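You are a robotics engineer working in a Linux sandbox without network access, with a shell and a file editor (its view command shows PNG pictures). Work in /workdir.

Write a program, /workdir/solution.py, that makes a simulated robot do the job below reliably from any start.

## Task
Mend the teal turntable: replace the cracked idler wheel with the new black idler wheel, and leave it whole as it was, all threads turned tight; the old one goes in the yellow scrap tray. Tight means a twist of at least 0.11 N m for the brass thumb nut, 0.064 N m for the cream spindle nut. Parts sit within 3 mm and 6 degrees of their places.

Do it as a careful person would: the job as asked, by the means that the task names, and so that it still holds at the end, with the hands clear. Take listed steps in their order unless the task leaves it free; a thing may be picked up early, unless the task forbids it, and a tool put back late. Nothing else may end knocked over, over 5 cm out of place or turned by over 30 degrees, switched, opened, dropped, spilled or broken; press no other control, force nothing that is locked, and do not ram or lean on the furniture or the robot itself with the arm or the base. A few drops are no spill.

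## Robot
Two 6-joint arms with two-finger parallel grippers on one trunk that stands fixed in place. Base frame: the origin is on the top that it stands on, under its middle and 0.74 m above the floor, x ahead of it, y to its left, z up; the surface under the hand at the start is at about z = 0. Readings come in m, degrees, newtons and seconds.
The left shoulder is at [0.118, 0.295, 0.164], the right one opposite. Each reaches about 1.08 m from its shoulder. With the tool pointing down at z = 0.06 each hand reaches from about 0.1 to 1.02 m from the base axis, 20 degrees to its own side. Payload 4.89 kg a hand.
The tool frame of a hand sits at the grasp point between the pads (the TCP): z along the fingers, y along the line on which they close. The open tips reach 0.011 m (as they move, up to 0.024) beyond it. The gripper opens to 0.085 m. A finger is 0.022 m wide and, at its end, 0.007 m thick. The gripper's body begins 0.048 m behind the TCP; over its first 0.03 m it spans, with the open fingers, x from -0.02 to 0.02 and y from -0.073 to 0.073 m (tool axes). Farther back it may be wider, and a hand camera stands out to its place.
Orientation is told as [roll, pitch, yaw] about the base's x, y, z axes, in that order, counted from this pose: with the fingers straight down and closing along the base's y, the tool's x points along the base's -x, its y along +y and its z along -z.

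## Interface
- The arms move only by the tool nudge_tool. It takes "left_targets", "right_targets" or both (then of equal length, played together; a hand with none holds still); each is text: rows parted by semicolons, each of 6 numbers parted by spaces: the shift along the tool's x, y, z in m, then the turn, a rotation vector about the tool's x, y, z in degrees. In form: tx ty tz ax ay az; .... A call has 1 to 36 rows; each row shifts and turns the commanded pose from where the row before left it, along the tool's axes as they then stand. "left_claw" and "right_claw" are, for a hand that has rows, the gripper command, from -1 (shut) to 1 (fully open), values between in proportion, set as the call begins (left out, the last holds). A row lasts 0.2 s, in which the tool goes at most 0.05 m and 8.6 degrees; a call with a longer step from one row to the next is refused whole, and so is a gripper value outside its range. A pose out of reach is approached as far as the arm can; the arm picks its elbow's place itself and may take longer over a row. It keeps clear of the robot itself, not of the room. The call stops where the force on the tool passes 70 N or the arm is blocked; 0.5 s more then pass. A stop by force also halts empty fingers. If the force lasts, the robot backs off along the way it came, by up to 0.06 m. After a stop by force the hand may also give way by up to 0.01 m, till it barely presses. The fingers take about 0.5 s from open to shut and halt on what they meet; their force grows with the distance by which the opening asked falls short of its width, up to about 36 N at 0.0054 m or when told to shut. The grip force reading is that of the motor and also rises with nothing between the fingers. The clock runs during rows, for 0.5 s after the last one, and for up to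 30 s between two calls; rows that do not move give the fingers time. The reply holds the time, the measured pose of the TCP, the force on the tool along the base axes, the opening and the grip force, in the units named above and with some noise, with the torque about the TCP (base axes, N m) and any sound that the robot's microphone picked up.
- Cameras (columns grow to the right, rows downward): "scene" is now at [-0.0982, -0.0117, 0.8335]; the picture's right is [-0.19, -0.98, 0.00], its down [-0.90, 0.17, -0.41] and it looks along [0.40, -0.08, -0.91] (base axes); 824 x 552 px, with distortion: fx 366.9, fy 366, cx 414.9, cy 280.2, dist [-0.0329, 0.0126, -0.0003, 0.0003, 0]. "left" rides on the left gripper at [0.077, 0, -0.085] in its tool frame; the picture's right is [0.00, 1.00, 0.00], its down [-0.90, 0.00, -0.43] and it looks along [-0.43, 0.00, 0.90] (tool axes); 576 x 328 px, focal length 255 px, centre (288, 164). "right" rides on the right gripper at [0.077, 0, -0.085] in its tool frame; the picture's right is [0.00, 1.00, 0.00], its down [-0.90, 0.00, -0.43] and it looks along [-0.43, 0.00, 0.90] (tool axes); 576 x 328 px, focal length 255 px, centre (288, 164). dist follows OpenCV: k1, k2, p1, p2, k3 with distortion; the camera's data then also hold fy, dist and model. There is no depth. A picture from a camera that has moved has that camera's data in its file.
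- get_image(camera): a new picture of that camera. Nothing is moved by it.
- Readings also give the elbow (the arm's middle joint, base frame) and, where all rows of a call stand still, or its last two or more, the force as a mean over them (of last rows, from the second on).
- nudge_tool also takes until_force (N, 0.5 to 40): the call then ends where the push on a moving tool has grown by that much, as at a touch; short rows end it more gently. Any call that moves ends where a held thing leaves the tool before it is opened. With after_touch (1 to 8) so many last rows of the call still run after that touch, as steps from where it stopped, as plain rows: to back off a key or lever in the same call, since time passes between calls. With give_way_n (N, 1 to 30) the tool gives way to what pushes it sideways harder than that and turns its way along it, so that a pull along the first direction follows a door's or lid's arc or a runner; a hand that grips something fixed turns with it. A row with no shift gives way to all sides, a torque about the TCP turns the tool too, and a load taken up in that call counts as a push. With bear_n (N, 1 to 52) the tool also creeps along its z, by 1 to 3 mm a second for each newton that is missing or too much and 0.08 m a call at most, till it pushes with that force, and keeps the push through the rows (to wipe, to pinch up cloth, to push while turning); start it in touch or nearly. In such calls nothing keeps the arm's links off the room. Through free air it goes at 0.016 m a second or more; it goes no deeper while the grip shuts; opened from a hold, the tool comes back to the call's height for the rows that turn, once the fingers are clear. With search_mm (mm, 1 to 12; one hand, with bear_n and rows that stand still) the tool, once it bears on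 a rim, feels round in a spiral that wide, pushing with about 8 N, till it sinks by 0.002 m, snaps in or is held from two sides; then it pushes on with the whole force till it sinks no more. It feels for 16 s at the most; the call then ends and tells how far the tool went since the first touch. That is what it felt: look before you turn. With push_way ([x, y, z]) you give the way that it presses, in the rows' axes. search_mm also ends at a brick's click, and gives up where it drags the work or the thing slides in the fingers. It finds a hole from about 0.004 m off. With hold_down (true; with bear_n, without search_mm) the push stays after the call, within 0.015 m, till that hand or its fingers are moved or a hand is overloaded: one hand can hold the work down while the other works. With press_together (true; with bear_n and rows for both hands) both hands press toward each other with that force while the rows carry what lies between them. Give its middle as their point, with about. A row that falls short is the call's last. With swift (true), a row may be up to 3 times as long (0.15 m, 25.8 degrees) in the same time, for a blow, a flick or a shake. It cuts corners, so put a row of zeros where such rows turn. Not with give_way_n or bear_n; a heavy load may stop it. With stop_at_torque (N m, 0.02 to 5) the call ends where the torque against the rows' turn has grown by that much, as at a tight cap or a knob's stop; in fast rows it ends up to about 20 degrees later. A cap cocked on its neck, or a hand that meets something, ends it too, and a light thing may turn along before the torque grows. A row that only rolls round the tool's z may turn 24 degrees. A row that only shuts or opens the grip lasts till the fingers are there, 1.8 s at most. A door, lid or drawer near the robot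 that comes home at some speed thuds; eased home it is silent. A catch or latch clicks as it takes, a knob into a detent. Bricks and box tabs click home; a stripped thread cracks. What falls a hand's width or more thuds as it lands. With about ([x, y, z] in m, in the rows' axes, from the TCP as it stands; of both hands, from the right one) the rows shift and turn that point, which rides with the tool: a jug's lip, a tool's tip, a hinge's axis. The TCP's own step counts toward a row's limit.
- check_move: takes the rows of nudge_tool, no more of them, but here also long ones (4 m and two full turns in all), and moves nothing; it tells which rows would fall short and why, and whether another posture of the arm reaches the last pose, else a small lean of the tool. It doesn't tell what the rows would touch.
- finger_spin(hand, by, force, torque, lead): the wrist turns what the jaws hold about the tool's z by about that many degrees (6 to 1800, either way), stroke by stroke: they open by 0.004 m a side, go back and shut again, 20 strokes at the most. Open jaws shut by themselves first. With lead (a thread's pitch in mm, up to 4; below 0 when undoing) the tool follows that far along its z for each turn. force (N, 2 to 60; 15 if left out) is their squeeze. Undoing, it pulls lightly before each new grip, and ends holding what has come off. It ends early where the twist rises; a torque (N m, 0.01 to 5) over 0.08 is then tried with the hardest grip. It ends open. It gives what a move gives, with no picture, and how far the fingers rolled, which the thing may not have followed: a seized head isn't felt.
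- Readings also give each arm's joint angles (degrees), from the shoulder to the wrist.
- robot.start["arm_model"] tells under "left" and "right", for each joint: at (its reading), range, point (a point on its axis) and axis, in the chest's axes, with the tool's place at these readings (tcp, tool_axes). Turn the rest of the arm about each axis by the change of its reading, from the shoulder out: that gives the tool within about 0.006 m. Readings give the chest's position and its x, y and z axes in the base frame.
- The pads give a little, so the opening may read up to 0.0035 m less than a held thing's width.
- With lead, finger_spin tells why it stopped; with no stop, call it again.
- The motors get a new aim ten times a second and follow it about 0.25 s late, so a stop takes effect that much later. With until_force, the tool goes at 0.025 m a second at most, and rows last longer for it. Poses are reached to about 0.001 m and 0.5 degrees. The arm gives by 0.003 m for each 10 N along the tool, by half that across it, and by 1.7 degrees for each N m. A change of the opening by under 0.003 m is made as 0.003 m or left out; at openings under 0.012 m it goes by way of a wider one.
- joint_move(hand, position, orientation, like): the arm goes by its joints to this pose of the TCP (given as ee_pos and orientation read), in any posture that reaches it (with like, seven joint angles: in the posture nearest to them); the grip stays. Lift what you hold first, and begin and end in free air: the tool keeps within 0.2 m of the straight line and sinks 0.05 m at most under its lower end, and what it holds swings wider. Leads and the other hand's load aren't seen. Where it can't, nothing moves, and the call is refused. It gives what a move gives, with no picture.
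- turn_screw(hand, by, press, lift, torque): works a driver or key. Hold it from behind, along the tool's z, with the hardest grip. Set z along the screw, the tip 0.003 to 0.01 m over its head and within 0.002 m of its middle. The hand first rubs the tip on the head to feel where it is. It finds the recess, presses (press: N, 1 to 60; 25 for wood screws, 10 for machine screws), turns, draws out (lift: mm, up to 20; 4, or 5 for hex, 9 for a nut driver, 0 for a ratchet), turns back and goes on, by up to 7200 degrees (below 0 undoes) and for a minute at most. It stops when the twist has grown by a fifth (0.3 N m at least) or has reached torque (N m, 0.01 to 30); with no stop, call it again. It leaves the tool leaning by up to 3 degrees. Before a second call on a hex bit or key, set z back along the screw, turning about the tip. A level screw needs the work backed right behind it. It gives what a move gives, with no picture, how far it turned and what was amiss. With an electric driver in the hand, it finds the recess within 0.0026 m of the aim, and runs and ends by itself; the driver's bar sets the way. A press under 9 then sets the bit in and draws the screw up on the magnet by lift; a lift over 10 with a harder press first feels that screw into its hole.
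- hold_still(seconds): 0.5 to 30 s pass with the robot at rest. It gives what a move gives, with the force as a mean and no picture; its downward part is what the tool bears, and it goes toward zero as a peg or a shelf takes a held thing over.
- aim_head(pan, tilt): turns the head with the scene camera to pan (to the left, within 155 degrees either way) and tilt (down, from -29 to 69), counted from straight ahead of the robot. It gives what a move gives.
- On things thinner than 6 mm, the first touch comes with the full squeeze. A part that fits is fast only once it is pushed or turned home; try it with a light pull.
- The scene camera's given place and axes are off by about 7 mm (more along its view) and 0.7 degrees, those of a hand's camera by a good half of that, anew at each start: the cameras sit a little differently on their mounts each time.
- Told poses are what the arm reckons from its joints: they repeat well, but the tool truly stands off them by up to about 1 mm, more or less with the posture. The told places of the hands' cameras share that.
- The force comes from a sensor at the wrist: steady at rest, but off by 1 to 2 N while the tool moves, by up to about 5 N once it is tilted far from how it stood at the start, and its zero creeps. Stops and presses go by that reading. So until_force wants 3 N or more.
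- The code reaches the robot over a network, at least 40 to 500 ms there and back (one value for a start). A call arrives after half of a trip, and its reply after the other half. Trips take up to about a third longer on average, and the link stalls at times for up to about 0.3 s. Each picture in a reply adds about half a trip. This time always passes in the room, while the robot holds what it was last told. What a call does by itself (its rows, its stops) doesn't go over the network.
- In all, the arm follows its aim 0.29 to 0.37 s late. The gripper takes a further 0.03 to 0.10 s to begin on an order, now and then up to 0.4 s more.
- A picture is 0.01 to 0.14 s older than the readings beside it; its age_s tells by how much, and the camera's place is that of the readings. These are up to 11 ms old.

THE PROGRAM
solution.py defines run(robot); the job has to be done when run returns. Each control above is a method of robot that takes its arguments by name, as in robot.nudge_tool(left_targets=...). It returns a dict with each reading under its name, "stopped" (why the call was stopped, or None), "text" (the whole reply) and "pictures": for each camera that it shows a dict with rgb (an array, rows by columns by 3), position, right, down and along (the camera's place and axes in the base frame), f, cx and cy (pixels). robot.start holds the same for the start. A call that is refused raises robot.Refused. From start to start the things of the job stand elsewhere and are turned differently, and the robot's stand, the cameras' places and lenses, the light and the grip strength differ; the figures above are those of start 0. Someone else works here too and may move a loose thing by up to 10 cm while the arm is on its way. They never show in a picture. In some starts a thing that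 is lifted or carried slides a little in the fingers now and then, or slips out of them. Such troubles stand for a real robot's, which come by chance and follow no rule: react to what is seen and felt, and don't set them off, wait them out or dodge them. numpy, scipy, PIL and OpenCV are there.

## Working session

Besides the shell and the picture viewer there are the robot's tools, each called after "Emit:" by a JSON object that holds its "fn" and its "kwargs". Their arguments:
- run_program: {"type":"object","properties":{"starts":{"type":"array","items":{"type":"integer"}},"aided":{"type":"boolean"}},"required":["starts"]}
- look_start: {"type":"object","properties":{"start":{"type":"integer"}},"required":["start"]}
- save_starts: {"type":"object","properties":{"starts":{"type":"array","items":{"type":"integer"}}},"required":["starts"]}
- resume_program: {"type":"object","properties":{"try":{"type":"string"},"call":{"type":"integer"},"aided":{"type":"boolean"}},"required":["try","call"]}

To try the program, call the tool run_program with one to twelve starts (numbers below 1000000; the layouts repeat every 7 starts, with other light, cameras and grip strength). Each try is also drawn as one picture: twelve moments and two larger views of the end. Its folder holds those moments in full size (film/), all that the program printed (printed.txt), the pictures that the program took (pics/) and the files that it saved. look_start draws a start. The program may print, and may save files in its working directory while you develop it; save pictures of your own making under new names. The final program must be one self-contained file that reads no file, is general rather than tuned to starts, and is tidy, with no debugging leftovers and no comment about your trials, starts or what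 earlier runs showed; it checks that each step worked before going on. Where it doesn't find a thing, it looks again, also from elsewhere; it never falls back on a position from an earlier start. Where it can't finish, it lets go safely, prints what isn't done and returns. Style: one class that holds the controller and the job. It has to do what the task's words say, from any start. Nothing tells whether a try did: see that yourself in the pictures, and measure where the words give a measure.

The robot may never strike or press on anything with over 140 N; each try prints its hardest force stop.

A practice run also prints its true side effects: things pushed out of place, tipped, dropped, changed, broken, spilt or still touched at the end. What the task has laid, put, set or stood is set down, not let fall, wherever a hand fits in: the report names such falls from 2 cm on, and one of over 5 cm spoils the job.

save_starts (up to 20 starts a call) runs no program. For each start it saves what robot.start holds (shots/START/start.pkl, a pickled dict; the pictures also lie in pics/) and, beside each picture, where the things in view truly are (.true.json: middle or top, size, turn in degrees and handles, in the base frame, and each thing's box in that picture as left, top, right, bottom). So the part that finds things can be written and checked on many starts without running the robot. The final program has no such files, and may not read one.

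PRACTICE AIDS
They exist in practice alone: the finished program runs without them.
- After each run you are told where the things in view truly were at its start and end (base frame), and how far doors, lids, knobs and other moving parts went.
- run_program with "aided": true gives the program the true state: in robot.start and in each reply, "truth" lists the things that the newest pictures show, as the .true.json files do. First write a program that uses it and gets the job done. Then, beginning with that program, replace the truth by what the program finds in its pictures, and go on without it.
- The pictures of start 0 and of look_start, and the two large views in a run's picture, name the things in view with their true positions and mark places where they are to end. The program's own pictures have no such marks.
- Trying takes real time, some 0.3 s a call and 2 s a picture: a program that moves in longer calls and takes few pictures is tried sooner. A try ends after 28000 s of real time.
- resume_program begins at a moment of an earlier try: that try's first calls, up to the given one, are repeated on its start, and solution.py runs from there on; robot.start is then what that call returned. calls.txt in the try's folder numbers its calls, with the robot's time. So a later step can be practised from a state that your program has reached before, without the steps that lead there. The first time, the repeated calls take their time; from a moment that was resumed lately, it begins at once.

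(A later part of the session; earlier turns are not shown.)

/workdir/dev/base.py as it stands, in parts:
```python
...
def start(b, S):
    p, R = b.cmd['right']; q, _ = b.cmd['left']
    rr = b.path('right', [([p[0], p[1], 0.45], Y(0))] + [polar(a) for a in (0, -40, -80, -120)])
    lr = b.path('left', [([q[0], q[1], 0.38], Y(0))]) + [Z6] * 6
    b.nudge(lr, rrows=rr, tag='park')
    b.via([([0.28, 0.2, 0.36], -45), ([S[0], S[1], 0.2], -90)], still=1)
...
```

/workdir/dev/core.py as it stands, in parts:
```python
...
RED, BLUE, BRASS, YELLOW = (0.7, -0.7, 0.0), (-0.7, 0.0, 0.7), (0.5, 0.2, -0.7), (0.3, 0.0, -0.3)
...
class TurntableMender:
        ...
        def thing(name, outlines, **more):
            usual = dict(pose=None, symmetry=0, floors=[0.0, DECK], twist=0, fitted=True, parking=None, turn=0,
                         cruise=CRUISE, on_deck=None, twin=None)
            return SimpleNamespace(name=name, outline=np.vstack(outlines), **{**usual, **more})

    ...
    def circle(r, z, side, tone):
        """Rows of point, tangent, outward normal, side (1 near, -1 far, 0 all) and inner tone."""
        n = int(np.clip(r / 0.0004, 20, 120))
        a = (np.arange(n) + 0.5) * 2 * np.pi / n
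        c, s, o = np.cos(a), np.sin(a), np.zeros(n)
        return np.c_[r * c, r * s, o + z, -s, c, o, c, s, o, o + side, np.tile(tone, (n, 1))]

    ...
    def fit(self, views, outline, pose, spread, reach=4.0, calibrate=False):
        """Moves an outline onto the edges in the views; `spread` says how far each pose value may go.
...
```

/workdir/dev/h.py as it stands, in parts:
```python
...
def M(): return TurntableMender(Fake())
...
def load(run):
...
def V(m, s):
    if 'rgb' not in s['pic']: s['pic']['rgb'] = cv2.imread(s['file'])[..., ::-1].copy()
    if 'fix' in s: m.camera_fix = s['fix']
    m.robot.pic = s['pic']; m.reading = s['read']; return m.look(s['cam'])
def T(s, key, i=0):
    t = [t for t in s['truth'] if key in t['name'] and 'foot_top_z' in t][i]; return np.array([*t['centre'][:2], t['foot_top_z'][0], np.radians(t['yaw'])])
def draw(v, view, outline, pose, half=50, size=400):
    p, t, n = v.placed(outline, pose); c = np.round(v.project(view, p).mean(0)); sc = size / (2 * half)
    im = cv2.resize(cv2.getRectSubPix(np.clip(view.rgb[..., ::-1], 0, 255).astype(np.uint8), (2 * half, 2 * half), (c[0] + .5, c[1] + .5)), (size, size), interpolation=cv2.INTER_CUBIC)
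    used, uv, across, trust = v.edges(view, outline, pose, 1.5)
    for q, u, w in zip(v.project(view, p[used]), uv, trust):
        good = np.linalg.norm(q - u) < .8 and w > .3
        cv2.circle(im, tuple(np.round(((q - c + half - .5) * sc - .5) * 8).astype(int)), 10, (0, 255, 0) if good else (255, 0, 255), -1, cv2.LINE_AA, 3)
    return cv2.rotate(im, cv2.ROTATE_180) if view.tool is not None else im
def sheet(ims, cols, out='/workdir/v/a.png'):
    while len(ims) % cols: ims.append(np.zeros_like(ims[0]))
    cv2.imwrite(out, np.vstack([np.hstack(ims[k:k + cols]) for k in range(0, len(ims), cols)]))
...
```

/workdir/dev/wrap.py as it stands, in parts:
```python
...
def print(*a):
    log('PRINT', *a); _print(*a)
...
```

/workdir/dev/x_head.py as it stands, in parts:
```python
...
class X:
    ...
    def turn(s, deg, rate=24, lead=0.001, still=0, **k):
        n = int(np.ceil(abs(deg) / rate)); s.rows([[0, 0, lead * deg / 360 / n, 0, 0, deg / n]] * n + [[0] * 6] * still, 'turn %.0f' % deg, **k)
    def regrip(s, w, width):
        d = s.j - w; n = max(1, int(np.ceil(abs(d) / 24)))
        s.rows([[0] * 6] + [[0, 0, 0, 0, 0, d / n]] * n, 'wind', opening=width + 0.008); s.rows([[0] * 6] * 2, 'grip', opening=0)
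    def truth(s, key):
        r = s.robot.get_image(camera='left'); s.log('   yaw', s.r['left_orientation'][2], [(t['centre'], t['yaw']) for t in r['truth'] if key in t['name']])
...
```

Emit:
{"fn": "resume_program", "kwargs": {"try": "011_start2", "call": 117, "aided": true}}

```text
start 2: the program ran to its end; ended at 341 s after 85 calls; force stops 0; side effects: rp nut1 is still touched; picture: runs/012_start2/film.png
truly, at the start (base frame, m): teal turntable middle [0.2, 0.015, 0.062], turned -94.0 degrees; black idler wheel middle [0.074, -0.262, 0.024], turned -102.0 degrees; turntable platter middle [0.203, 0.053, 0.081], turned -94.0 degrees; red centre ring middle [0.203, 0.053, 0.101], turned -94.0 degrees; cream spindle nut middle [0.203, 0.053, 0.119], turned -94.0 degrees; yellow scrap tray top [0.246, -0.25, 0.004], turned -121.0 degrees; turntable leaflet middle [0.447, 0.029, 0.133], turned -87.0 degrees; red bead middle [0.51, -0.4, 0.014], turned -8.0 degrees; orange flannel middle [0.596, 0.442, 0.007], its own corners [[0.685, 0.589, 0.001], [0.535, 0.593, 0.001], [0.523, 0.293, 0.001], [0.622, 0.293, 0.021]], 40% lying open
truly, at the end (base frame, m): teal turntable middle [0.2, 0.015, 0.062], turned -94.0 degrees; black idler wheel middle [0.074, -0.262, 0.024], turned -102.0 degrees; blue keeper bar middle [0.136, 0.057, 0.071], turned -94.0 degrees; turntable platter middle [0.344, 0.52, 0.029], turned -90.0 degrees; brass thumb nut middle [0.139, 0.089, 0.08], turned -94.0 degrees; brass thumb nut middle [0.134, 0.025, 0.08], turned -109.0 degrees; cracked idler wheel middle [0.136, 0.057, 0.06], turned -94.0 degrees; yellow scrap tray top [0.246, -0.25, 0.004], turned -121.0 degrees; turntable leaflet middle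 [0.447, 0.029, 0.133], turned -87.0 degrees; spare part board middle [0.074, -0.262, 0.013], turned -102.0 degrees; yellow scrap tray middle [0.246, -0.25, 0.013], turned -121.0 degrees
```

```bash
cd /workdir && cut -c1-130 runs/012_start2/log.txt | awk '/turn/ {printf "%s %s T%s | ", $1, $5, $11; if ($14!="") print; next} {print ""; print}' | head -70
```

```text
   yaw 134.9 [([0.134, 0.025, 0.08], -94.0)]
t247 j-162.9 T-0.06 | t249 j-160.3 T-0.13 | t250 j-157.9 T-0.08 | t251 j-155.1 T-0.07 | t252 j-152.5 T-0.05 | t253 j-150.1 T-0.04 | t254 j-147.4 T-0.04 | t256 j-145.1 T0.01 | t257 j-142.5 T0.0 | t258 j-140.3 T-0.01 | 
   yaw 159.7 [([0.139, 0.089, 0.08], -94.0), ([0.134, 0.025, 0.081], -75.0)]
t260 j-65.2 T-0.04 | 
   yaw -125.3 [([0.139, 0.089, 0.08], -94.0), ([0.134, 0.025, 0.081], 0.0)]

t264 wind z100.4 j165.0 F 0.5 0.8 0.2 T 0.01 o27.6 0.1

t265 grip z100.4 j165.1 F -0.2 0.5 0.8 T 0.01 o19.6 31.8

   yaw 105.1 [([0.139, 0.089, 0.08], -94.0), ([0.134, 0.025, 0.081], 0.0)]
t268 j105.1 T0.01 | t269 j102.5 T0.01 | t270 j100.2 T0.01 | t271 j97.6 T0.01 | t272 j95.4 T0.02 | t273 j92.7 T0.02 | t274 j90.1 T0.01 | t276 j88.0 T0.0 | t277 j85.4 T0.01 | t278 j82.7 T0.03 | t279 j80.2 T0.03 | 
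   yaw 20.2 [([0.139, 0.089, 0.08], -94.0), ([0.134, 0.025, 0.081], -85.0)]
t281 j77.9 T0.06 | t282 j75.3 T0.09 | t283 j72.9 T0.09 | t284 j70.5 T0.15 | t286 j67.9 T0.1 | t287 j65.7 T0.18 | t288 j63.4 T0.19 | t289 j60.8 T0.21 | t290 j58.4 T0.22 | t292 j55.6 T0.23 | 
   yaw -4.5 [([0.139, 0.089, 0.08], -94.0), ([0.134, 0.025, 0.08], -102.0)]
t293 j53.2 T0.21 | t294 j50.6 T0.21 | t295 j48.2 T0.19 | t297 j45.7 T0.18 | t298 j43.2 T0.13 | t299 j40.6 T0.1 | t300 j38.2 T0.1 | t301 j35.7 T0.14 | t302 j33.2 T0.16 | t304 j30.6 T0.14 | 
   yaw -29.3 [([0.139, 0.089, 0.08], -94.0), ([0.134, 0.025, 0.08], -104.0)]
t305 j28.0 T0.17 | t306 j25.5 T0.18 | t307 j23.1 T0.18 | t309 j20.4 T0.15 | t310 j17.9 T0.15 | t311 j15.5 T0.13 | t312 j13.2 T0.17 | t313 j10.6 T0.18 | t314 j8.3 T0.23 | t316 j5.4 T0.24 | 
   yaw -54.5 [([0.139, 0.089, 0.08], -94.0), ([0.134, 0.025, 0.08], -106.0)]
t317 j-2.5 T0.15 | t318 j-10.4 T0.11 | t320 j-18.5 T0.18 | t321 j-26.3 T0.15 | t322 j-34.4 T0.2 | t323 j-42.3 T0.2 | t324 j-50.8 T0.12 | t325 j-58.5 T0.14 | t326 j-66.5 T0.2 | t328 j-74.7 T0.14 | 
   yaw -134.5 [([0.139, 0.089, 0.08], -94.0), ([0.134, 0.025, 0.08], -107.0)]
t329 j-82.5 T0.23 | t330 j-90.4 T0.2 | t332 j-98.7 T0.1 | t333 j-106.5 T0.16 | t334 j-114.4 T0.19 | t335 j-122.5 T0.14 | t336 j-130.3 T0.22 | t337 j-138.6 T0.17 | t338 j-146.6 T0.11 | t340 j-154.2 T0.2 | 
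   yaw 145.9 [([0.139, 0.089, 0.08], -94.0), ([0.134, 0.025, 0.08], -109.0)]

   yaw 145.9 [([0.139, 0.089, 0.08], -94.0), ([0.134, 0.025, 0.08], -109.0)]

time_s: 339.7

left_ee_pos: [0.1346, 0.0251, 0.1]

left_orientation: [0.0, 0.2, 145.9]

left_ft_force: [0.1, 0.2, 0.2]

left_torque: [-0.11, -0.02, 0.2]

left_opening: 0.0196

left_grip_force: 31.7

left_joint angles: [59.9, -3.6, 0.0, 132.5, 129.1, 90.1, -154.2]

left_elbow: [0.0411, 0.4389, 0.5881]

right_ee_pos: [-0.0533, -0.8739, 0.4505]

right_orientation: [-0.3, 0.0, -119.9]

right_ft_force: [-0.7, -0.7, 0.2]

right_torque: [0.14, -0.09, 0.0]

right_opening: 0.0852

right_grip_force: 0.1

right_joint angles: [-120.5, -4.0, 0.0, 78.5, 74.5, 90.3, -0.7]

right_elbow: [0.081, -0.398, 0.5879]
left turn T[20.0, | 
chest position: [0.0, 0.0, 0.1641]

chest axes: [[1.0, 0.0, 0.0], [0.0, 1.0, 0.0], [0.0, 0.0, 1.0]]

head pan, tilt: [-10.9, 65.0]
```

```bash
cd /workdir && cat dev/x_head.py - > solution.py <<'E'
def run(robot):
    x = X(robot); W = 0.032; K = 'spindle nut'
    x.truth(K)
    for rate in (24, 12, 8):
        x.regrip(-165, W)
        x.turn(-200); x.truth(K)
        x.regrip(165, W)
        x.turn(280, rate, stop_at_torque=0.05); x.truth(K)
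        for _ in range(3): x.turn(4)
        x.truth(K)
    x.regrip(-165, W)
    x.turn(-100); x.truth(K)
    x.regrip(165, W); x.truth(K)
    x.turn(50)
    for k in range(50):
        x.turn(3 if k < 30 else 8)
        if k % 10 == 9: x.truth(K)
        if 'crack' in x.r['text'] or x.j < -155: break
    x.truth(K)
E
```

```text
(no output)
```

Emit:
{"fn": "resume_program", "kwargs": {"try": "011_start2", "call": 28, "aided": true}}

```text
start 2: the program ran to its end; ended at 207 s after 101 calls; force stops 0; side effects: rp crown is still touched; picture: runs/013_start2/film.png
truly, at the start (base frame, m): teal turntable middle [0.2, 0.015, 0.062], turned -94.0 degrees; black idler wheel middle [0.074, -0.262, 0.024], turned -102.0 degrees; turntable platter middle [0.203, 0.053, 0.081], turned -94.0 degrees; red centre ring middle [0.203, 0.053, 0.101], turned -94.0 degrees; cream spindle nut middle [0.203, 0.053, 0.119], turned -94.0 degrees; yellow scrap tray top [0.246, -0.25, 0.004], turned -121.0 degrees; turntable leaflet middle [0.447, 0.029, 0.133], turned -87.0 degrees; red bead middle [0.51, -0.4, 0.014], turned -8.0 degrees; orange flannel middle [0.596, 0.442, 0.007], its own corners [[0.685, 0.589, 0.001], [0.535, 0.593, 0.001], [0.523, 0.293, 0.001], [0.622, 0.293, 0.021]], 40% lying open
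truly, at the end (base frame, m): teal turntable middle [0.2, 0.015, 0.062], turned -94.0 degrees; black idler wheel middle [0.074, -0.262, 0.024], turned -102.0 degrees; turntable platter middle [0.203, 0.053, 0.081], turned -94.0 degrees; red centre ring middle [0.203, 0.053, 0.101], turned -94.0 degrees; cream spindle nut middle [0.203, 0.053, 0.119], turned -94.0 degrees; yellow scrap tray top [0.246, -0.25, 0.004], turned -121.0 degrees; turntable leaflet middle [0.447, 0.029, 0.133], turned -87.0 degrees; yellow scrap tray middle [0.246, -0.25, 0.013], turned -121.0 degrees; spare part board middle [0.074, -0.262, 0.013], turned -102.0 degrees
```

```bash
cd /workdir && grep -v -E "wind|grip" runs/013_start2/log.txt | cut -c1-170 | awk '/turn/ {printf "%s %s T%s | ", $1, $5, $11; if ($14!="") print $14,$15,$16,$17,$18,$19,$20; next} {print ""; print}' | grep -v '^$' | head -70
```

```text
   yaw 146.0 [([0.203, 0.053, 0.119], -94.0)]
t71 j35.2 T-0.01 | 
   yaw -13.7 [([0.203, 0.052, 0.12], 107.0)]
t79 j-30.7 T0.01 | stopped in row 10 (left hand): the
   yaw -79.5 [([0.203, 0.053, 0.119], -69.0)]
t81 j-27.7 T0.02 | t82 j-32.1 T0.05 | t83 j-36.2 T0.07 | 
   yaw -84.9 [([0.203, 0.053, 0.119], -79.0)]
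t90 j34.9 T-0.01 | 
   yaw -13.9 [([0.203, 0.053, 0.12], 121.0)]
t101 j-31.4 T-0.06 | stopped in row 19 (left hand): the
   yaw -80.2 [([0.203, 0.053, 0.119], -74.0)]
t102 j-34.6 T0.06 | t103 j-38.6 T0.08 | t105 j-42.6 T0.11 | 
   yaw -91.4 [([0.203, 0.053, 0.119], -86.0)]
t112 j34.9 T-0.01 | 
   yaw -14.1 [([0.203, 0.053, 0.12], 113.0)]
t126 j-21.9 T-0.04 | stopped in row 24 (left hand): the
   yaw -70.6 [([0.203, 0.053, 0.119], -73.0)]
t127 j-25.3 T0.06 | t128 j-29.5 T0.07 | t129 j-33.3 T0.1 | 
   yaw -81.9 [([0.203, 0.053, 0.119], -85.0)]
t136 j-65.0 T-0.02 | 
   yaw -113.6 [([0.203, 0.053, 0.12], 15.0)]
   yaw 116.1 [([0.203, 0.053, 0.12], 15.0)]
t143 j114.8 T0.0 | t144 j111.8 T0.0 | t146 j109.1 T-0.01 | t147 j106.1 T0.01 | t148 j103.0 T0.02 | t149 j100.0 T0.0 | t150 j97.3 T0.01 | t152 j94.1 T0.01 | t153 j90.9 T0.01 | t154 j88.1 T0.01 | t155 j85.0 T-0.02 | 
   yaw 36.2 [([0.203, 0.053, 0.119], -65.0)]
t157 j82.0 T0.02 | t158 j78.9 T0.04 | t159 j76.3 T0.04 | t160 j73.3 T0.07 | t161 j70.3 T0.07 | t163 j67.4 T0.08 | t164 j64.5 T0.09 | t165 j61.6 T0.11 | t166 j58.5 T0.12 | t167 j55.9 T0.24 | 
   yaw 7.0 [([0.203, 0.053, 0.119], -94.0)]
t169 j52.8 T0.5 | t170 j49.9 T0.49 | t171 j46.6 T0.43 | t172 j43.5 T0.38 | t174 j40.5 T0.33 | t175 j37.2 T0.21 | t176 j34.5 T0.28 | t177 j31.5 T0.39 | t178 j28.7 T0.52 | t179 j25.6 T0.45 | 
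   yaw -23.0 [([0.203, 0.053, 0.119], -94.0)]
t182 j17.4 T0.25 | t183 j9.8 T0.48 | t184 j1.8 T0.45 | t185 j-6.6 T0.28 | t187 j-14.3 T0.43 | t188 j-22.5 T0.41 | t190 j-30.8 T0.23 | t191 j-38.1 T0.52 | t192 j-46.4 T0.38 | t193 j-54.5 T0.26 | 
   yaw -103.3 [([0.203, 0.053, 0.119], -94.0)]
t195 j-62.0 T0.46 | t196 j-70.2 T0.34 | t197 j-78.1 T0.41 | t198 j-86.0 T0.47 | t200 j-94.4 T0.31 | t201 j-102.3 T0.35 | t202 j-110.0 T0.44 | t203 j-118.7 T0.28 | t204 j-126.2 T0.5 | t206 j-134.1 T0.41 | 
   yaw 177.1 [([0.203, 0.053, 0.119], -94.0)]
   yaw 177.1 [([0.203, 0.053, 0.119], -94.0)]
```

```bash
cd /workdir/dev && grep -h -E "LOCATED (black|cracked|scrap)" -B2 ../runs/011_start*/log.txt | grep -E "LOCATED|fit meas" | cut -c1-150 | head -50; cat > t12.py <<'E'
from h import *
m = M(); ims = []
for run, ks in (('011_start1', None), ('011_start0', None)):
    S = load(run)
    idx = [i for i, s in enumerate(S) if s['tag'].startswith('two_views<locate_seat') and any('cracked' in t['name'] for t in s['truth']) and any('keeper' in t['name'] and t['foot_top_z'][0] < 0.05 for t in s['truth'] if 'foot_top_z' in t)][:2]
    if run == '011_start1': idx = [38, 39]
    print(idx)
    views = [V(m, S[i]) for i in idx]
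    p = T(S[idx[0]], 'cracked'); p2, q = m.fit(views, m.old_wheel.outline, p, [.004, .004, .004, 0], 8); print(p, p2, q)
    ims += [draw(m, v, m.old_wheel.outline, p2, 55, 440) for v in views]
sheet(ims, 2)
E
python3 t12.py
```

```text
     fit measure<locate<locate [146.5 113.3 51.7] moved [-0.0 0.3 -0.3] [-96.5] q0.72 
     LOCATED cracked idler wheel [146.5 113.3 51.7] fitted off seat [-0.0 0.3 -0.3] [([0.037, -0.232], [0.016, 0.032], 0), ([0.147, 0.113], [0.052, 0.
     fit measure<locate<locate [229.4 -191.8 0.8] moved [2.8 -1.4 -0.1] [67.] q0.89 
     fit measure<locate<locate [229.7 -191.9 0.0] moved [0.3 -0.0 0.0] [67.] q0.90 
     LOCATED scrap tray [229.7 -191.9 0.0]   [([0.23, -0.192], None, None), ([0.23, -0.192], [0.0, 0.025], 0)]
     fit measure<locate<locate [229.3 -192.1 3.2] moved [0.0 0.0 -0.3] [-90.2] q0.86 
     fit measure<locate<locate [229.1 -191.9 4.0] moved [-0.2 0.1 0.0] [-90.2] q0.87 
     LOCATED cracked idler wheel [229.1 -191.9 4.0]   [([0.037, -0.232], [0.016, 0.032], 0), ([0.23, -0.192], [0.004, 0.02], 0)]
     fit measure<locate<locate [36.4 -231.5 15.3] moved [-0.2 -0.1 0.3] [0.] q1.00 
     fit measure<locate<locate [36.3 -231.4 16.0] moved [-0.1 0.1 0.0] [0.] q0.99 
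     LOCATED black idler wheel [36.3 -231.4 16.0]   [([0.037, -0.232], [0.016, 0.032], 0), ([0.23, -0.192], [0.004, 0.02], 0)]
     fit measure<locate<locate [146.3 113.0 51.8] moved [-0.0 -0.0 -0.2] [-96.5] q0.84 
     LOCATED black idler wheel [146.3 113.0 51.8] fitted off seat [-0.0 -0.0 -0.2] [([0.147, 0.113], [0.052, 0.068], 0)]
     fit measure<locate<locate [136.5 57.6 52.0] moved [-0.1 0.4 0.0] [-94.3] q0.61 
     LOCATED cracked idler wheel [136.5 57.6 52.0] fitted off seat [-0.1 0.4 0.0] [([0.074, -0.262], [0.016, 0.032], 0), ([0.136, 0.058], [0.052, 0.06
     fit measure<locate<locate [245.9 -250.2 1.3] moved [1.0 -0.6 0.4] [58.6] q0.82 
     fit measure<locate<locate [246.3 -250.3 0.0] moved [0.4 -0.1 0.0] [58.5] q0.68 
     LOCATED scrap tray [246.3 -250.3 0.0]   [([0.246, -0.25], None, None), ([0.246, -0.25], [0.0, 0.025], 0)]
     fit measure<locate<locate [246.0 -249.5 3.2] moved [0.0 0.1 -0.2] [-89.7] q0.84 
     fit measure<locate<locate [245.8 -249.3 4.0] moved [-0.2 0.2 0.0] [-89.7] q0.86 
     LOCATED cracked idler wheel [245.8 -249.3 4.0]   [([0.074, -0.262], [0.016, 0.032], 0), ([0.246, -0.249], [0.004, 0.02], 0)]
     fit measure<locate<locate [74.4 -261.7 16.2] moved [-0.6 -0.0 1.3] [0.] q1.00 
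     fit measure<locate<locate [74.4 -261.7 16.0] moved [0.0 -0.0 0.0] [0.] q1.00 
     LOCATED black idler wheel [74.4 -261.7 16.0]   [([0.074, -0.262], [0.016, 0.032], 0), ([0.246, -0.249], [0.004, 0.02], 0)]
     fit measure<locate<locate [136.8 57.4 52.0] moved [0.3 0.1 -0.0] [-94.3] q0.85 
     LOCATED black idler wheel [136.8 57.4 52.0] fitted off seat [0.3 0.1 -0.0] [([0.137, 0.058], [0.052, 0.068], 0)]
     fit measure<locate<locate [119.7 117.7 51.6] moved [-0.2 0.2 -0.4] [-93.5] q0.81 
     LOCATED cracked idler wheel [119.7 117.7 51.6] fitted off seat [-0.2 0.2 -0.4] [([0.064, -0.22], [0.016, 0.032], 0), ([0.12, 0.118], [0.052, 0.06
     fit measure<locate<locate [255.9 -213.2 0.7] moved [1.8 -0.3 0.0] [81.8] q0.87 
     fit measure<locate<locate [256.0 -213.3 0.0] moved [0.0 -0.1 0.0] [81.8] q0.87 
     LOCATED scrap tray [256.0 -213.3 0.0]   [([0.256, -0.213], None, None), ([0.256, -0.213], [0.0, 0.025], 0)]
     fit measure<locate<locate [255.1 -213.7 3.1] moved [-0.0 0.1 -0.1] [-90.] q0.86 
     fit measure<locate<locate [255.0 -213.6 4.0] moved [-0.2 0.2 0.0] [-90.] q0.90 
     LOCATED cracked idler wheel [255.0 -213.6 4.0]   [([0.064, -0.22], [0.016, 0.032], 0), ([0.255, -0.214], [0.004, 0.02], 0)]
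     fit measure<locate<locate [64.3 -219.2 15.7] moved [0.1 0.0 -0.5] [0.] q0.97 
     fit measure<locate<locate [64.3 -219.2 16.0] moved [-0.0 0.1 0.0] [0.] q0.98 
     LOCATED black idler wheel [64.3 -219.2 16.0]   [([0.064, -0.22], [0.016, 0.032], 0), ([0.255, -0.214], [0.004, 0.02], 0)]
     fit measure<locate<locate [120.1 117.8 51.8] moved [0.2 0.1 -0.2] [-93.5] q0.90 
     LOCATED black idler wheel [120.1 117.8 51.8] fitted off seat [0.2 0.1 -0.2] [([0.12, 0.118], [0.052, 0.068], 0)]
[38, 39]
[ 0.128       0.043       0.052      -1.58824962] [ 0.12752308  0.04335412  0.05118259 -1.58824962] 0.5427873761194651
[38, 39]
[ 0.147       0.113       0.052      -1.69296937] [ 0.14647377  0.11333301  0.05173893 -1.69296937] 0.7185460964879211
```

View /workdir/v/a.png

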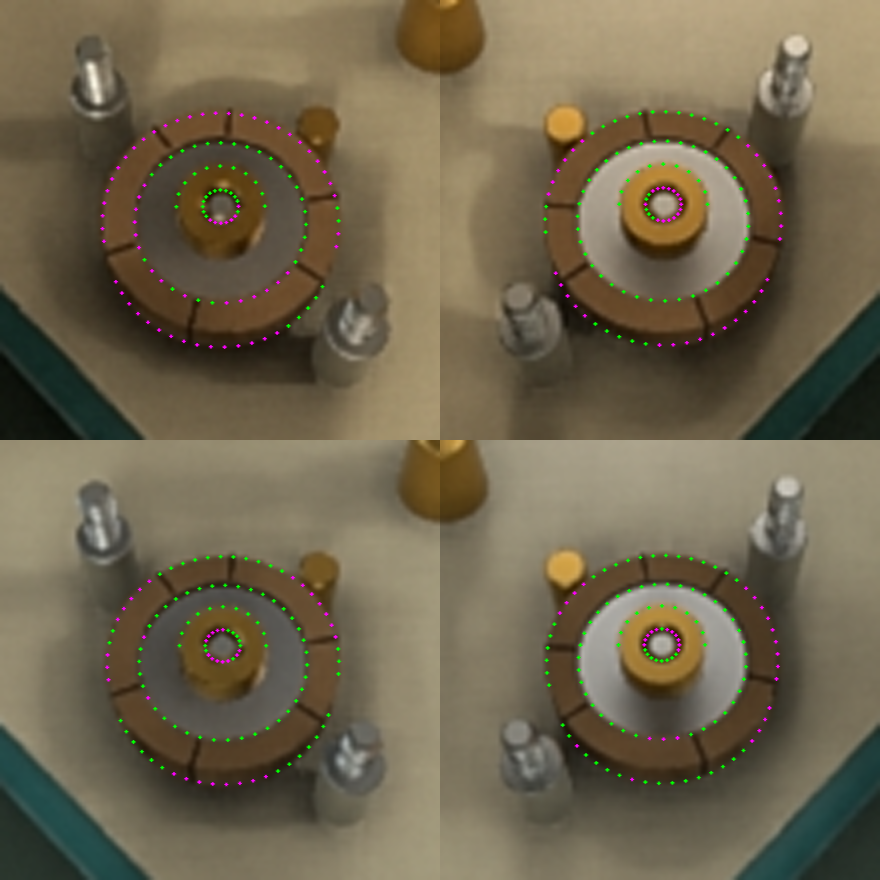

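```bash
cd /workdir/dev && cat > t12.py <<'E'
from h import *
m = M()
def drum(r, low, high, tone): return np.vstack([m.circle(r, high, -1, tone), m.circle(r, low, 1, tone)])
def wheel(tyre, disc): return np.vstack([drum(0.0217, 0.0012, 0.0102, tyre), m.circle(0.0158, 0.0093, 0, disc), m.circle(0.0079, 0.016, -1, BRASS)])
opts = {'old': m.old_wheel.outline, 'a': wheel((0.5, -0.9, 0), (-0.5, 0.2, 0.7)), 'b': wheel((0.7, -1.1, 0), (-0.7, 0.4, 0.7)), 'c': wheel((0.9, -1.3, 0), (-0.9, 0.6, 0.7)), 'd': wheel((0.6, -1.2, 0.2), (-0.8, 0.6, 0.6))}
for r in range(4):
    S = load('011_start%d' % r)
    for i, s in enumerate(S):
        if s['cam'] != 'left' or not s['tag'].startswith('two_views') or s['held']: continue
        try: p = T(s, 'cracked')
        except IndexError: continue
        if np.linalg.norm(p[:2] - s['read']['left_ee_pos'][:2]) > 0.006 or not (38 <= i <= 50): continue
        v = V(m, s); out = []
        for k, o in opts.items():
            p2, q = m.fit([v], o, p, [.004, .004, .002, 0], 8); out.append('%s %.2f (%.1f)' % (k, q, 1000 * np.linalg.norm((p2 - p)[:2])))
        print(r, i, p[2], *out)
E
python3 t12.py
```

```text
0 38 0.052 old 0.68 (0.9) a 0.80 (0.6) b 0.83 (0.7) c 0.87 (0.7) d 0.80 (0.6)
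0 39 0.052 old 0.74 (0.9) a 0.85 (0.7) b 0.88 (0.8) c 0.91 (0.8) d 0.85 (0.8)
0 45 0.004 old 0.93 (0.8) a 0.91 (0.7) b 0.91 (0.7) c 0.91 (0.7) d 0.95 (0.8)
1 38 0.052 old 0.51 (0.5) a 0.61 (0.9) b 0.68 (0.6) c 0.73 (0.5) d 0.63 (0.9)
1 39 0.052 old 0.62 (0.6) a 0.72 (0.6) b 0.75 (0.7) c 0.76 (0.7) d 0.72 (0.6)
2 38 0.052 old 0.60 (1.0) a 0.73 (1.1) b 0.75 (1.1) c 0.80 (1.1) d 0.73 (1.1)
2 39 0.052 old 0.67 (0.6) a 0.77 (0.5) b 0.82 (0.5) c 0.86 (0.6) d 0.77 (0.5)
2 44 0.004 old 0.92 (0.2) a 0.89 (0.5) b 0.89 (0.5) c 0.89 (0.5) d 0.95 (0.2)
3 38 0.052 old 0.85 (0.8) a 0.93 (0.5) b 0.94 (0.5) c 0.95 (0.5) d 0.93 (0.5)
3 39 0.052 old 0.79 (0.4) a 0.89 (0.4) b 0.90 (0.4) c 0.90 (0.4) d 0.88 (0.4)
3 44 0.004 old 0.91 (0.6) a 0.94 (0.4) b 0.93 (0.4) c 0.93 (0.3) d 0.95 (0.4)
```

```bash
cd /workdir && sed -n '/=== ON platter/,$p' runs/011_start2/log.txt | sed 's/<put_on<put_on//; s/<screw_tight<put_on//; s/stopped in row/STOP/' | grep -v -E "^[0-9]+ t[0-9]+ (tighten|align|travel|regrip|grip|turn_nut|release)|  pic" | cut -c1-175 | head -60;  grep -h "fit check_hold" runs/011_start[023]/log.txt | cut -c10-130 | head -50
```

```text
=== ON platter (real 2787 s)
     fit locate_seat [203.3 53.1 0.1] moved [0.3 0.3 -0.2] [-94.4] q0.98 
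     spot platter 0.012 ['[344.6 519.6 0.1]']
     fit measure<locate<locate [344.7 519.7 0.0] moved [0.1 0.0 -0.1] [-90.] q0.98 
     fit measure<locate<locate [344.7 519.7 0.0] moved [0.0 -0.0 0.0] [-90.] q0.98 
     LOCATED platter [344.7 519.7 0.0]   [([0.344, 0.52], [0.0, 0.057], 0)]
485 t985 feel_down<straddle<pick [344.5 519.6 67.6] -0.3 0.1 -89.9 j-135 F -0.5 -0.5 0.7 T 0.0 o35.6 0
     fit locate_seat [203.6 53.0 0.2] moved [0.2 -0.0 0.1] [-94.4] q0.98 
     spot platter 0.012 []
     spot platter 0.14 ['[271.8 508.7 -0.1]']
     fit measure<locate<locate [271.9 508.5 0.1] moved [0.2 -0.1 0.2] [-90.] q0.97 
     fit measure<locate<locate [271.9 508.5 0.0] moved [-0.0 -0.0 0.0] [-90.] q0.97 
     LOCATED platter [271.9 508.5 0.0]   [([0.272, 0.509], [0.0, 0.057], 0)]
504 t1015 feel_down<straddle<pick [272.2 508.9 68.0] -0.2 0.1 -90.1 j-148 F -0.7 0.0 0.7 T -0.02 o36.0 0
506 t1018 lift [271.9 508.5 79.3] -0.2 0.1 -90.1 j-148 F -0.5 -0.3 -3.7 T -0.01 o24.0 32
507 t1020 lift [272.0 508.5 215.8] -0.2 0.1 -90.1 j-148 F 0.5 0.4 -5.0 T -0.01 o24.0 32
     fit check_hold<insert<put_on [204.3 52.5 146.8] moved [0.5 -0.1 -0.2] [-94.3   0.   -0.3] q1.00 
512 t1033 feel_down<insert<put_on [203.6 53.7 119.7] 0.1 0.0 -94.3 j-46 F -0.4 -0.3 -3.2 T 0.0 o24.0 32 STOP 22 (left hand): the force on the tool changed by as much as was as
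     fit locate_seat<locate<locate [203.7 53.1 0.0] moved [0.2 0.1 -0.2] [-94.5] q0.97 
     fit measure<locate<locate [203.8 53.2 52.0] moved [0.1 0.0 -0.0] [-94.5] q0.98 
     fit measure<locate<locate [203.8 53.2 52.0] moved [-0.0 0.0 0.0] [-94.5] q0.98 
     LOCATED platter [203.8 53.2 52.0] fitted off seat [0.0 0.0 0.0] [([0.204, 0.053], [0.052, 0.109], 0)]
=== ON red centre ring (real 2939 s)
     spot red centre ring 0.012 ['[422.4 340.7 -2.0]']
     fit measure<locate<locate [420.9 340.5 1.2] moved [-1.5 -0.1 3.2] [-89.8] q0.67 
     fit measure<locate<locate [421.2 340.1 0.0] moved [0.3 -0.4 0.0] [-89.8] q0.67 
     LOCATED red centre ring [421.2 340.1 0.0]   [([0.421, 0.341], [0.0, 0.015], 0)]
528 t1057 feel_down<straddle<pick [421.5 339.8 24.9] -0.4 0.2 -89.9 j-98 F -0.5 0.3 0.5 T 0.01 o49.6 0
530 t1061 lift [421.8 340.2 37.2] -0.4 0.2 -89.9 j-98 F -1.2 0.2 -0.1 T -0.03 o38.0 32
531 t1063 lift [421.9 340.0 161.5] -0.5 0.2 -89.9 j-98 F -0.2 0.1 0.4 T -0.03 o38.0 31
     fit locate_seat<insert<put_on [203.6 53.1 0.3] moved [-0.2 -0.1 0.2] [-94.5] q0.96 
     fit check_hold<insert<put_on [204.4 53.3 137.4] moved [-0.1 0.3 0.9] [-94.2   0.    0.2] q0.94 
538 t1075 feel_down<insert<put_on [203.8 52.3 118.3] 0.0 -0.1 -94.6 j-46 F -0.3 -0.1 1.2 T -0.01 o38.0 32 STOP 17 (left hand): the force on the tool changed by as much as was 
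     fit locate_seat<locate<locate [203.6 53.1 0.2] moved [0.0 0.0 -0.1] [-94.5] q0.97 
     fit measure<locate<locate [203.4 53.0 94.8] moved [-0.2 -0.1 0.8] [-94.5] q0.97 
     fit measure<locate<locate [203.7 52.8 94.0] moved [0.3 -0.2 0.0] [-94.5] q0.86 
     LOCATED red centre ring [203.7 52.8 94.0] fitted off seat [0.1 -0.3 0.0] [([0.203, 0.053], [0.094, 0.109], 0)]
=== ON cream spindle nut (real 3032 s)
     spot cream spindle nut 0.012 ['[351.1 339.5 0.9]']
     fit measure<locate<locate [351.2 339.5 0.7] moved [0.0 0.0 -0.1] [-90.3] q0.99 
     fit measure<locate<locate [351.3 339.4 0.0] moved [0.2 -0.1 0.0] [-90.3] q0.98 
     LOCATED cream spindle nut [351.3 339.4 0.0]   [([0.351, 0.34], [0.0, 0.018], 0)]
552 t1097 feel_down<straddle<pick [351.6 339.0 26.6] -0.1 0.3 -90.0 j-100 F -0.4 0.0 0.3 T 0.0 o44.0 0
554 t1100 lift [351.4 339.0 37.6] -0.2 0.3 -90.0 j-100 F 0.0 0.6 0.2 T 0.0 o31.6 31
555 t1102 lift [351.7 339.4 162.7] -0.1 0.3 -90.0 j-100 F -0.8 0.3 0.1 T -0.02 o31.6 32
     fit locate_seat<insert<put_on [203.7 53.1 0.2] moved [0.1 0.0 0.0] [-94.4] q0.97 
     fit check_hold<insert<put_on [204.7 52.9 135.8] moved [0.2 0.1 0.4] [-94.3  -0.5  -0.2] q0.62 
565 t1117 feel_down<insert<put_on [203.0 53.1 142.9] 0.2 0.0 -94.6 j-46 F -1.0 -0.1 0.4 T -0.01 o31.6 32 STOP 10 (left hand): the force on the tool changed by as much as was a
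     fit locate_seat<locate<locate [203.5 53.1 0.2] moved [-0.1 -0.0 0.0] [-94.5] q0.98 
     fit measure<locate<locate [203.2 53.1 116.5] moved [-0.3 0.1 0.2] [-94.5] q0.93 
     LOCATED cream spindle nut [203.2 53.1 116.5] fitted off seat [-0.3 0.1 6.5] [([0.203, 0.053], [0.116, 0.134], 0)]
576 t1134 feel_down<straddle<screw_tight [203.2 53.0 142.5] 0.1 0.2 -94.2 j-45 F -0.6 -0.1 0.3 T 0.01 o44.4 0
583 t1154 comes_off [203.2 53.1 139.1] -0.1 -0.1 146.7 j-164 F 0.9 -0.8 -6.0 T -0.01 o32.0 31
584 t1156 comes_off [203.2 53.1 139.1] -0.1 -0.1 146.7 j-164 F -0.6 0.9 0.2 T -0.01 o32.0 32
PRINT The turntable is mended.
639 t1276 withdraw [203.3 52.2 299.4] 0.2 0.4 -55.3 j-6 F -0.8 0.2 -0.2 T -0.03 o40.8 0
check_hold<park<take_off [349.9 330.0 132.4] moved [-0.1 -0.1 1.0] [-90.    0.2   0.2] q0.69 
check_hold<park<take_off [420.2 331.1 138.6] moved [-0.2 0.9 0.5] [-90.1   0.8   0.6] q0.91 
check_hold<park<take_off [343.9 524.2 145.7] moved [-0.1 0.1 -0.4] [-89.9  -0.1  -0.1] q1.00 
check_hold<park<take_off [270.1 26.6 136.2] moved [-0.5 0.3 0.3] [-96.4   0.3   0.2] q0.71 
check_hold<park<take_off [280.9 64.2 134.7] moved [-0.2 -0.2 0.2] [-96.6   0.4  -0.6] q0.73 
check_hold<park<take_off [289.5 141.9 135.4] moved [-0.3 -0.7 -1.9] [-96.3  -0.7   0.2] q1.00 
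check_hold<park<take_off [229.5 -191.6 137.9] moved [-0.2 0.0 -0.0] [-90.2   1.1  -0.2] q0.58 
check_hold<insert<put_on [147.7 113.1 138.6] moved [0.0 -0.3 -0.5] [-51.2  -0.4   0.3] q0.71 
check_hold<insert<put_on [145.9 113.1 136.0] moved [-0.2 0.2 0.2] [-96.4   0.3  -0.5] q0.98 
check_hold<insert<put_on [142.7 81.5 136.5] moved [-0.7 -0.2 0.3] [-96.2   0.3  -0.9] q0.60 
check_hold<park<take_off [350.0 340.1 134.2] moved [0.1 0.1 -0.2] [-89.8  -0.2   0.8] q0.69 
check_hold<park<take_off [419.9 340.6 137.8] moved [0.3 0.9 0.2] [-89.9   0.8   0.5] q0.94 
check_hold<park<take_off [346.9 519.8 147.3] moved [-0.0 0.5 0.2] [-90.    0.3   0.2] q1.00 
check_hold<park<take_off [264.1 -24.7 135.6] moved [-0.3 -0.3 0.4] [-94.2   0.7   0.8] q0.79 
check_hold<park<take_off [273.2 15.3 136.2] moved [0.2 -0.0 0.6] [-94.4   0.9  -0.2] q0.73 
check_hold<park<take_off [279.0 91.0 134.5] moved [0.1 -1.8 -1.7] [-94.   -1.5   0.4] q1.00 
check_hold<park<take_off [246.3 -250.6 138.7] moved [0.2 0.5 -0.3] [-90.2   0.6  -0. ] q0.62 
check_hold<insert<put_on [137.2 56.7 138.9] moved [0.2 -0.0 -0.0] [-49.3  -0.   -0.7] q0.72 
check_hold<insert<put_on [137.0 56.9 135.3] moved [0.1 -0.6 -0.9] [-94.1  -0.2   0.3] q0.97 
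check_hold<insert<put_on [135.0 25.4 135.8] moved [0.3 0.1 0.1] [-94.1   0.6  -0.3] q0.50 
check_hold<insert<put_on [139.4 89.8 137.0] moved [0.3 0.4 1.1] [-94.   -0.4  -0.2] q0.79 
check_hold<insert<put_on [204.3 52.5 146.8] moved [0.5 -0.1 -0.2] [-94.3   0.   -0.3] q1.00 
check_hold<insert<put_on [204.4 53.3 137.4] moved [-0.1 0.3 0.9] [-94.2   0.    0.2] q0.94 
check_hold<insert<put_on [204.7 52.9 135.8] moved [0.2 0.1 0.4] [-94.3  -0.5  -0.2] q0.62 
check_hold<park<take_off [354.9 360.7 134.4] moved [0.1 0.2 0.4] [-89.7   0.9   0.3] q0.76 
check_hold<park<take_off [420.0 376.4 138.5] moved [0.2 0.2 -0.3] [-89.7   1.1   0.3] q0.96 
check_hold<park<take_off [346.2 518.7 146.3] moved [-0.0 -0.2 0.0] [-90.4  -0.    0.1] q1.00 
check_hold<park<take_off [248.1 37.7 134.0] moved [-0.4 -0.3 0.1] [-93.2   1.6   0.3] q0.72 
check_hold<park<take_off [256.6 77.1 134.2] moved [-0.2 0.2 -0.7] [-93.3   0.7   0.4] q0.66 
check_hold<park<take_off [261.1 154.4 134.9] moved [-0.5 -0.6 -1.3] [-93.4   0.    0.4] q1.00 
check_hold<park<take_off [256.6 -212.3 137.7] moved [-0.2 0.8 -0.0] [-90.4   1.9  -0.5] q0.58 
check_hold<insert<put_on [120.4 117.8 138.8] moved [0.5 0.0 0.0] [-48.1  -0.3  -0.8] q0.66 
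check_hold<insert<put_on [120.4 117.8 137.2] moved [-0.2 0.2 0.3] [-93.4   0.2  -0. ] q1.00 
check_hold<insert<put_on [118.3 86.0 136.6] moved [0.2 0.3 1.2] [-93.3  -1.2   0.6] q0.55 
```

```bash
cd /workdir && for r in 0 1 2 3; do grep -h "fit locate_seat" runs/011_start$r/log.txt | sed 's/.* q//' | tr -d '\n'; echo; done; for r in 0 1 2 3; do grep -h -B2 "LOCATED" runs/011_start$r/log.txt | awk '/fit measure/ {if (q=="") q=$NF} /LOCATED/ {printf "%s:%s ", $2 substr($3,1,1), q; q=""} /^--/ {q=""}'; echo; done; python3 - <<'E'
import pickle, numpy as np
s=pickle.load(open('shots/0/start.pkl','rb'))
m=s['arm_model']['left']
for k,v in m.items(): print(k, np.round(v,3).tolist() if not isinstance(v,str) else v)
E
sed -n '/=== ON platter/,$p' runs/011_start2/log.txt | grep -E "^(48[0-9]|49[0-9]|50[0-7]) t" | cut -c1-130
```

```text
0.96 0.97 0.96 0.95 0.98 0.97 0.93 0.92 0.93 0.99 0.97 0.95 0.95 
0.88 0.91 0.94 0.95 0.83 0.96 0.96 
0.97 0.97 0.97 0.95 0.99 0.97 0.88 0.86 0.87 0.98 0.99 0.94 0.95 0.97 0.99 0.98 0.98 0.97 0.96 0.97 0.97 0.98 
0.98 0.98 0.98 0.87 0.91 0.94 0.91 0.91 0.90 0.92 0.91 0.89 0.90 
creams:q0.95 creams:q0.98 redc:q0.94 redc:q0.82 platter[:q0.99 platter[:q0.99 brasst:q0.82 brasst:q0.80 brasst:q0.94 brasst:q0.80 bluek:q0.97 bluek:q0.79 crackedi:q0.72 scrapt:q0.89 crackedi:q0.86 blacki:q1.00 blacki:q0.84 bluek:q0.80 bluek:q0.97 brasst:q0.81 brasst:q0.84 
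creams:q0.91 creams:q0.94 redc:q0.97 redc:q0.69 platter[:q0.99 platter[:q0.95 brasst:q0.83 brasst:q0.79 brasst:q0.92 brasst:q0.80 bluek:q1.00 bluek:q0.75 
creams:q0.96 creams:q0.99 redc:q0.96 redc:q0.68 platter[:q0.98 platter[:q0.98 brasst:q0.81 brasst:q0.73 brasst:q0.88 brasst:q0.72 bluek:q0.96 bluek:q0.79 crackedi:q0.61 scrapt:q0.82 crackedi:q0.84 blacki:q1.00 blacki:q0.85 bluek:q0.76 bluek:q0.96 brasst:q0.68 brasst:q0.72 brasst:q0.71 brasst:q0.86 platter[:q0.98 platter[:q0.97 platter[:q0.98 redc:q0.67 redc:q0.97 creams:q0.99 creams:q0.93 
creams:q0.93 creams:q0.95 redc:q0.97 redc:q0.93 platter[:q0.99 platter[:q0.99 brasst:q0.90 brasst:q0.77 brasst:q0.95 brasst:q0.79 bluek:q0.98 bluek:q0.89 crackedi:q0.81 scrapt:q0.87 crackedi:q0.86 blacki:q0.97 blacki:q0.90 bluek:q0.82 bluek:q0.99 brasst:q0.79 brasst:q0.87 brasst:q0.81 brasst:q0.77 brasst:q0.72 brasst:q0.74 brasst:q0.79 brasst:q0.89 
at [-25.0, 3.77, 0.01, 87.33, 91.1, 89.98, -25.0]
range [[-170.0, 170.0], [-95.0, 112.0], [0.0, 0.0], [2.0, 164.0], [-66.0, 273.0], [-170.0, 170.0], [-175.0, 175.0]]
point [[0.06, 0.42, 0.0], [0.118, 0.295, 0.0], [0.118, 0.295, 0.0], [0.088, 0.426, 0.424], [0.444, 0.591, 0.416], [0.497, 0.476, 0.416], [0.588, 0.518, 0.316]]
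axis [[0.0, 0.0, -1.0], [-0.422, 0.906, 0.0], [0.0, 0.0, 0.0], [-0.422, 0.906, 0.0], [0.422, -0.906, 0.0], [0.906, 0.422, -0.0], [0.0, 0.0, 1.0]]
481 t979 travel<straddle<pick [344.4 519.7 161.8] -0.1 -0.1 -89.9 j-136 F -0.7 -0.2 0.0 T -0.02 o35.6 0
482 t980 align<straddle<pick [345.0 519.9 84.3] 0.2 0.0 -90.0 j-136 F -0.2 0.0 0.6 T 0.0 o35.6 0
483 t982 align<straddle<pick [345.1 520.0 84.0] 0.2 0.0 -89.9 j-136 F -0.4 -0.4 0.8 T 0.01 o35.6 0
484 t983 align<straddle<pick [344.5 519.4 83.7] -0.3 0.1 -89.9 j-135 F -0.5 0.5 0.7 T 0.0 o35.6 0
485 t985 feel_down<straddle<pick [344.5 519.6 67.6] -0.3 0.1 -89.9 j-135 F -0.5 -0.5 0.7 T 0.0 o35.6 0
486 t987 grip<pick<put_on [344.5 519.6 67.6] -0.3 0.1 -89.9 j-135 F -0.6 -0.5 0.5 T 0.01 o0.0 26
487 t988 release<pick<put_on [344.5 519.6 67.5] -0.3 0.1 -90.0 j-135 F -0.6 -0.5 0.5 T 0.0 o32.8 0
488 t990 release<pick<put_on [344.1 518.6 84.2] -0.3 0.1 -89.9 j-135 F -0.3 0.7 0.1 T -0.03 o32.8 0
489 t994 travel<two_views<locate_seat [201.9 54.1 162.6] 0.2 -0.1 -4.8 j44 F -0.1 0.1 0.0 T 0.0 o58.0 0
491 t996 travel<two_views<locate_seat [203.7 53.1 162.2] 0.1 -0.1 -94.3 j-46 F -0.4 -0.3 0.4 T -0.01 o58.0 0
493 t1000 travel<locate<locate [343.2 520.1 160.2] -0.2 0.0 0.3 j-46 F 0.0 -0.2 -0.2 T 0.0 o58.0 0
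495 t1002 travel<two_views<locate [271.9 508.5 161.9] 0.3 0.1 -0.1 j-58 F -0.1 0.3 0.7 T -0.02 o58.0 0
497 t1005 travel<two_views<locate [272.1 508.6 161.7] -0.3 -0.4 -90.2 j-148 F -0.3 0.1 0.8 T -0.01 o58.0 0
499 t1007 travel<straddle<pick [271.9 508.5 162.7] 0.3 0.0 -90.1 j-149 F -0.1 -0.2 0.5 T -0.01 o36.0 0
500 t1009 align<straddle<pick [271.4 508.6 83.7] -0.2 0.1 -89.6 j-148 F -0.7 0.1 0.2 T -0.01 o36.0 0
501 t1010 align<straddle<pick [272.1 509.0 84.0] 0.3 0.0 -90.1 j-149 F -0.3 -0.1 0.3 T -0.01 o36.0 0
502 t1012 align<straddle<pick [272.1 508.2 83.6] -0.2 0.1 -90.1 j-148 F -0.3 0.2 -0.6 T 0.01 o36.0 0
503 t1013 align<straddle<pick [272.3 508.8 83.9] -0.2 0.1 -90.1 j-148 F -0.7 -0.2 0.1 T -0.01 o36.0 0
504 t1015 feel_down<straddle<pick [272.2 508.9 68.0] -0.2 0.1 -90.1 j-148 F -0.7 0.0 0.7 T -0.02 o36.0 0
505 t1017 grip<pick<put_on [272.1 508.8 67.9] -0.2 0.1 -90.1 j-148 F -1.0 -0.4 0.8 T 0.03 o24.0 31
506 t1018 lift<put_on<put_on [271.9 508.5 79.3] -0.2 0.1 -90.1 j-148 F -0.5 -0.3 -3.7 T -0.01 o24.0 32
507 t1020 lift<put_on<put_on [272.0 508.5 215.8] -0.2 0.1 -90.1 j-148 F 0.5 0.4 -5.0 T -0.01 o24.0 32Traceback (most recent call last):
  File "<stdin>", line 4, in <module>
    return _wrapfunc(a, 'round', decimals=decimals, out=out)
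    return _wrapit(obj, method, *args, **kwds)
    result = getattr(arr, method)(*args, **kwds)
numpy._core._exceptions._UFuncOutputCastingError: Cannot cast ufunc 'multiply' output from dtype('float64') to dtype('bool') with casting rule 'same_kind'
```

```bash
cd /workdir/dev && cat > t13.py <<'E'
from h import *
m = M(); ims = []
S = load('011_start2')
def pair(key, thing, z, half, nth=0):
    out = []
    for i, s in enumerate(S):
        if s['cam'] != 'left' or s['held'] or 'locate' not in s['tag']: continue
        for t in s['truth']:
            if key in t['name'] and 'foot_top_z' in t and abs(t['foot_top_z'][0] - z) < 0.002 and np.linalg.norm(np.array(t['centre'][:2]) - s['read']['left_ee_pos'][:2]) < 0.006:
                out.append((i, np.array([*t['centre'][:2], t['foot_top_z'][0], np.radians(t['yaw'])])))
    out = out[2 * nth:2 * nth + 2]; views = [V(m, S[i]) for i, _ in out]
    p, q = m.fit(views, thing.outline, out[0][1], [.004, .004, .001, 0.1 * bool(thing.symmetry)], 8); print(key, [i for i, _ in out], q)
    return [draw(m, v, thing.outline, p, half, 330) for v in views]
ims += pair('ring', m.ring, 0, 33) + pair('thumb', m.thumb_nuts[0], 0.046, 22) + pair('thumb', m.thumb_nuts[0], 0.08, 22) + pair('keeper', m.bar, 0.046, 66)
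sheet(ims, 4)
E
python3 t13.py
```

```text
ring [16, 17] 0.6694915254237288
thumb [26, 27] 0.7529411764705882
thumb [64, 65] 0.8
keeper [36, 37] 0.7880434782608695
```

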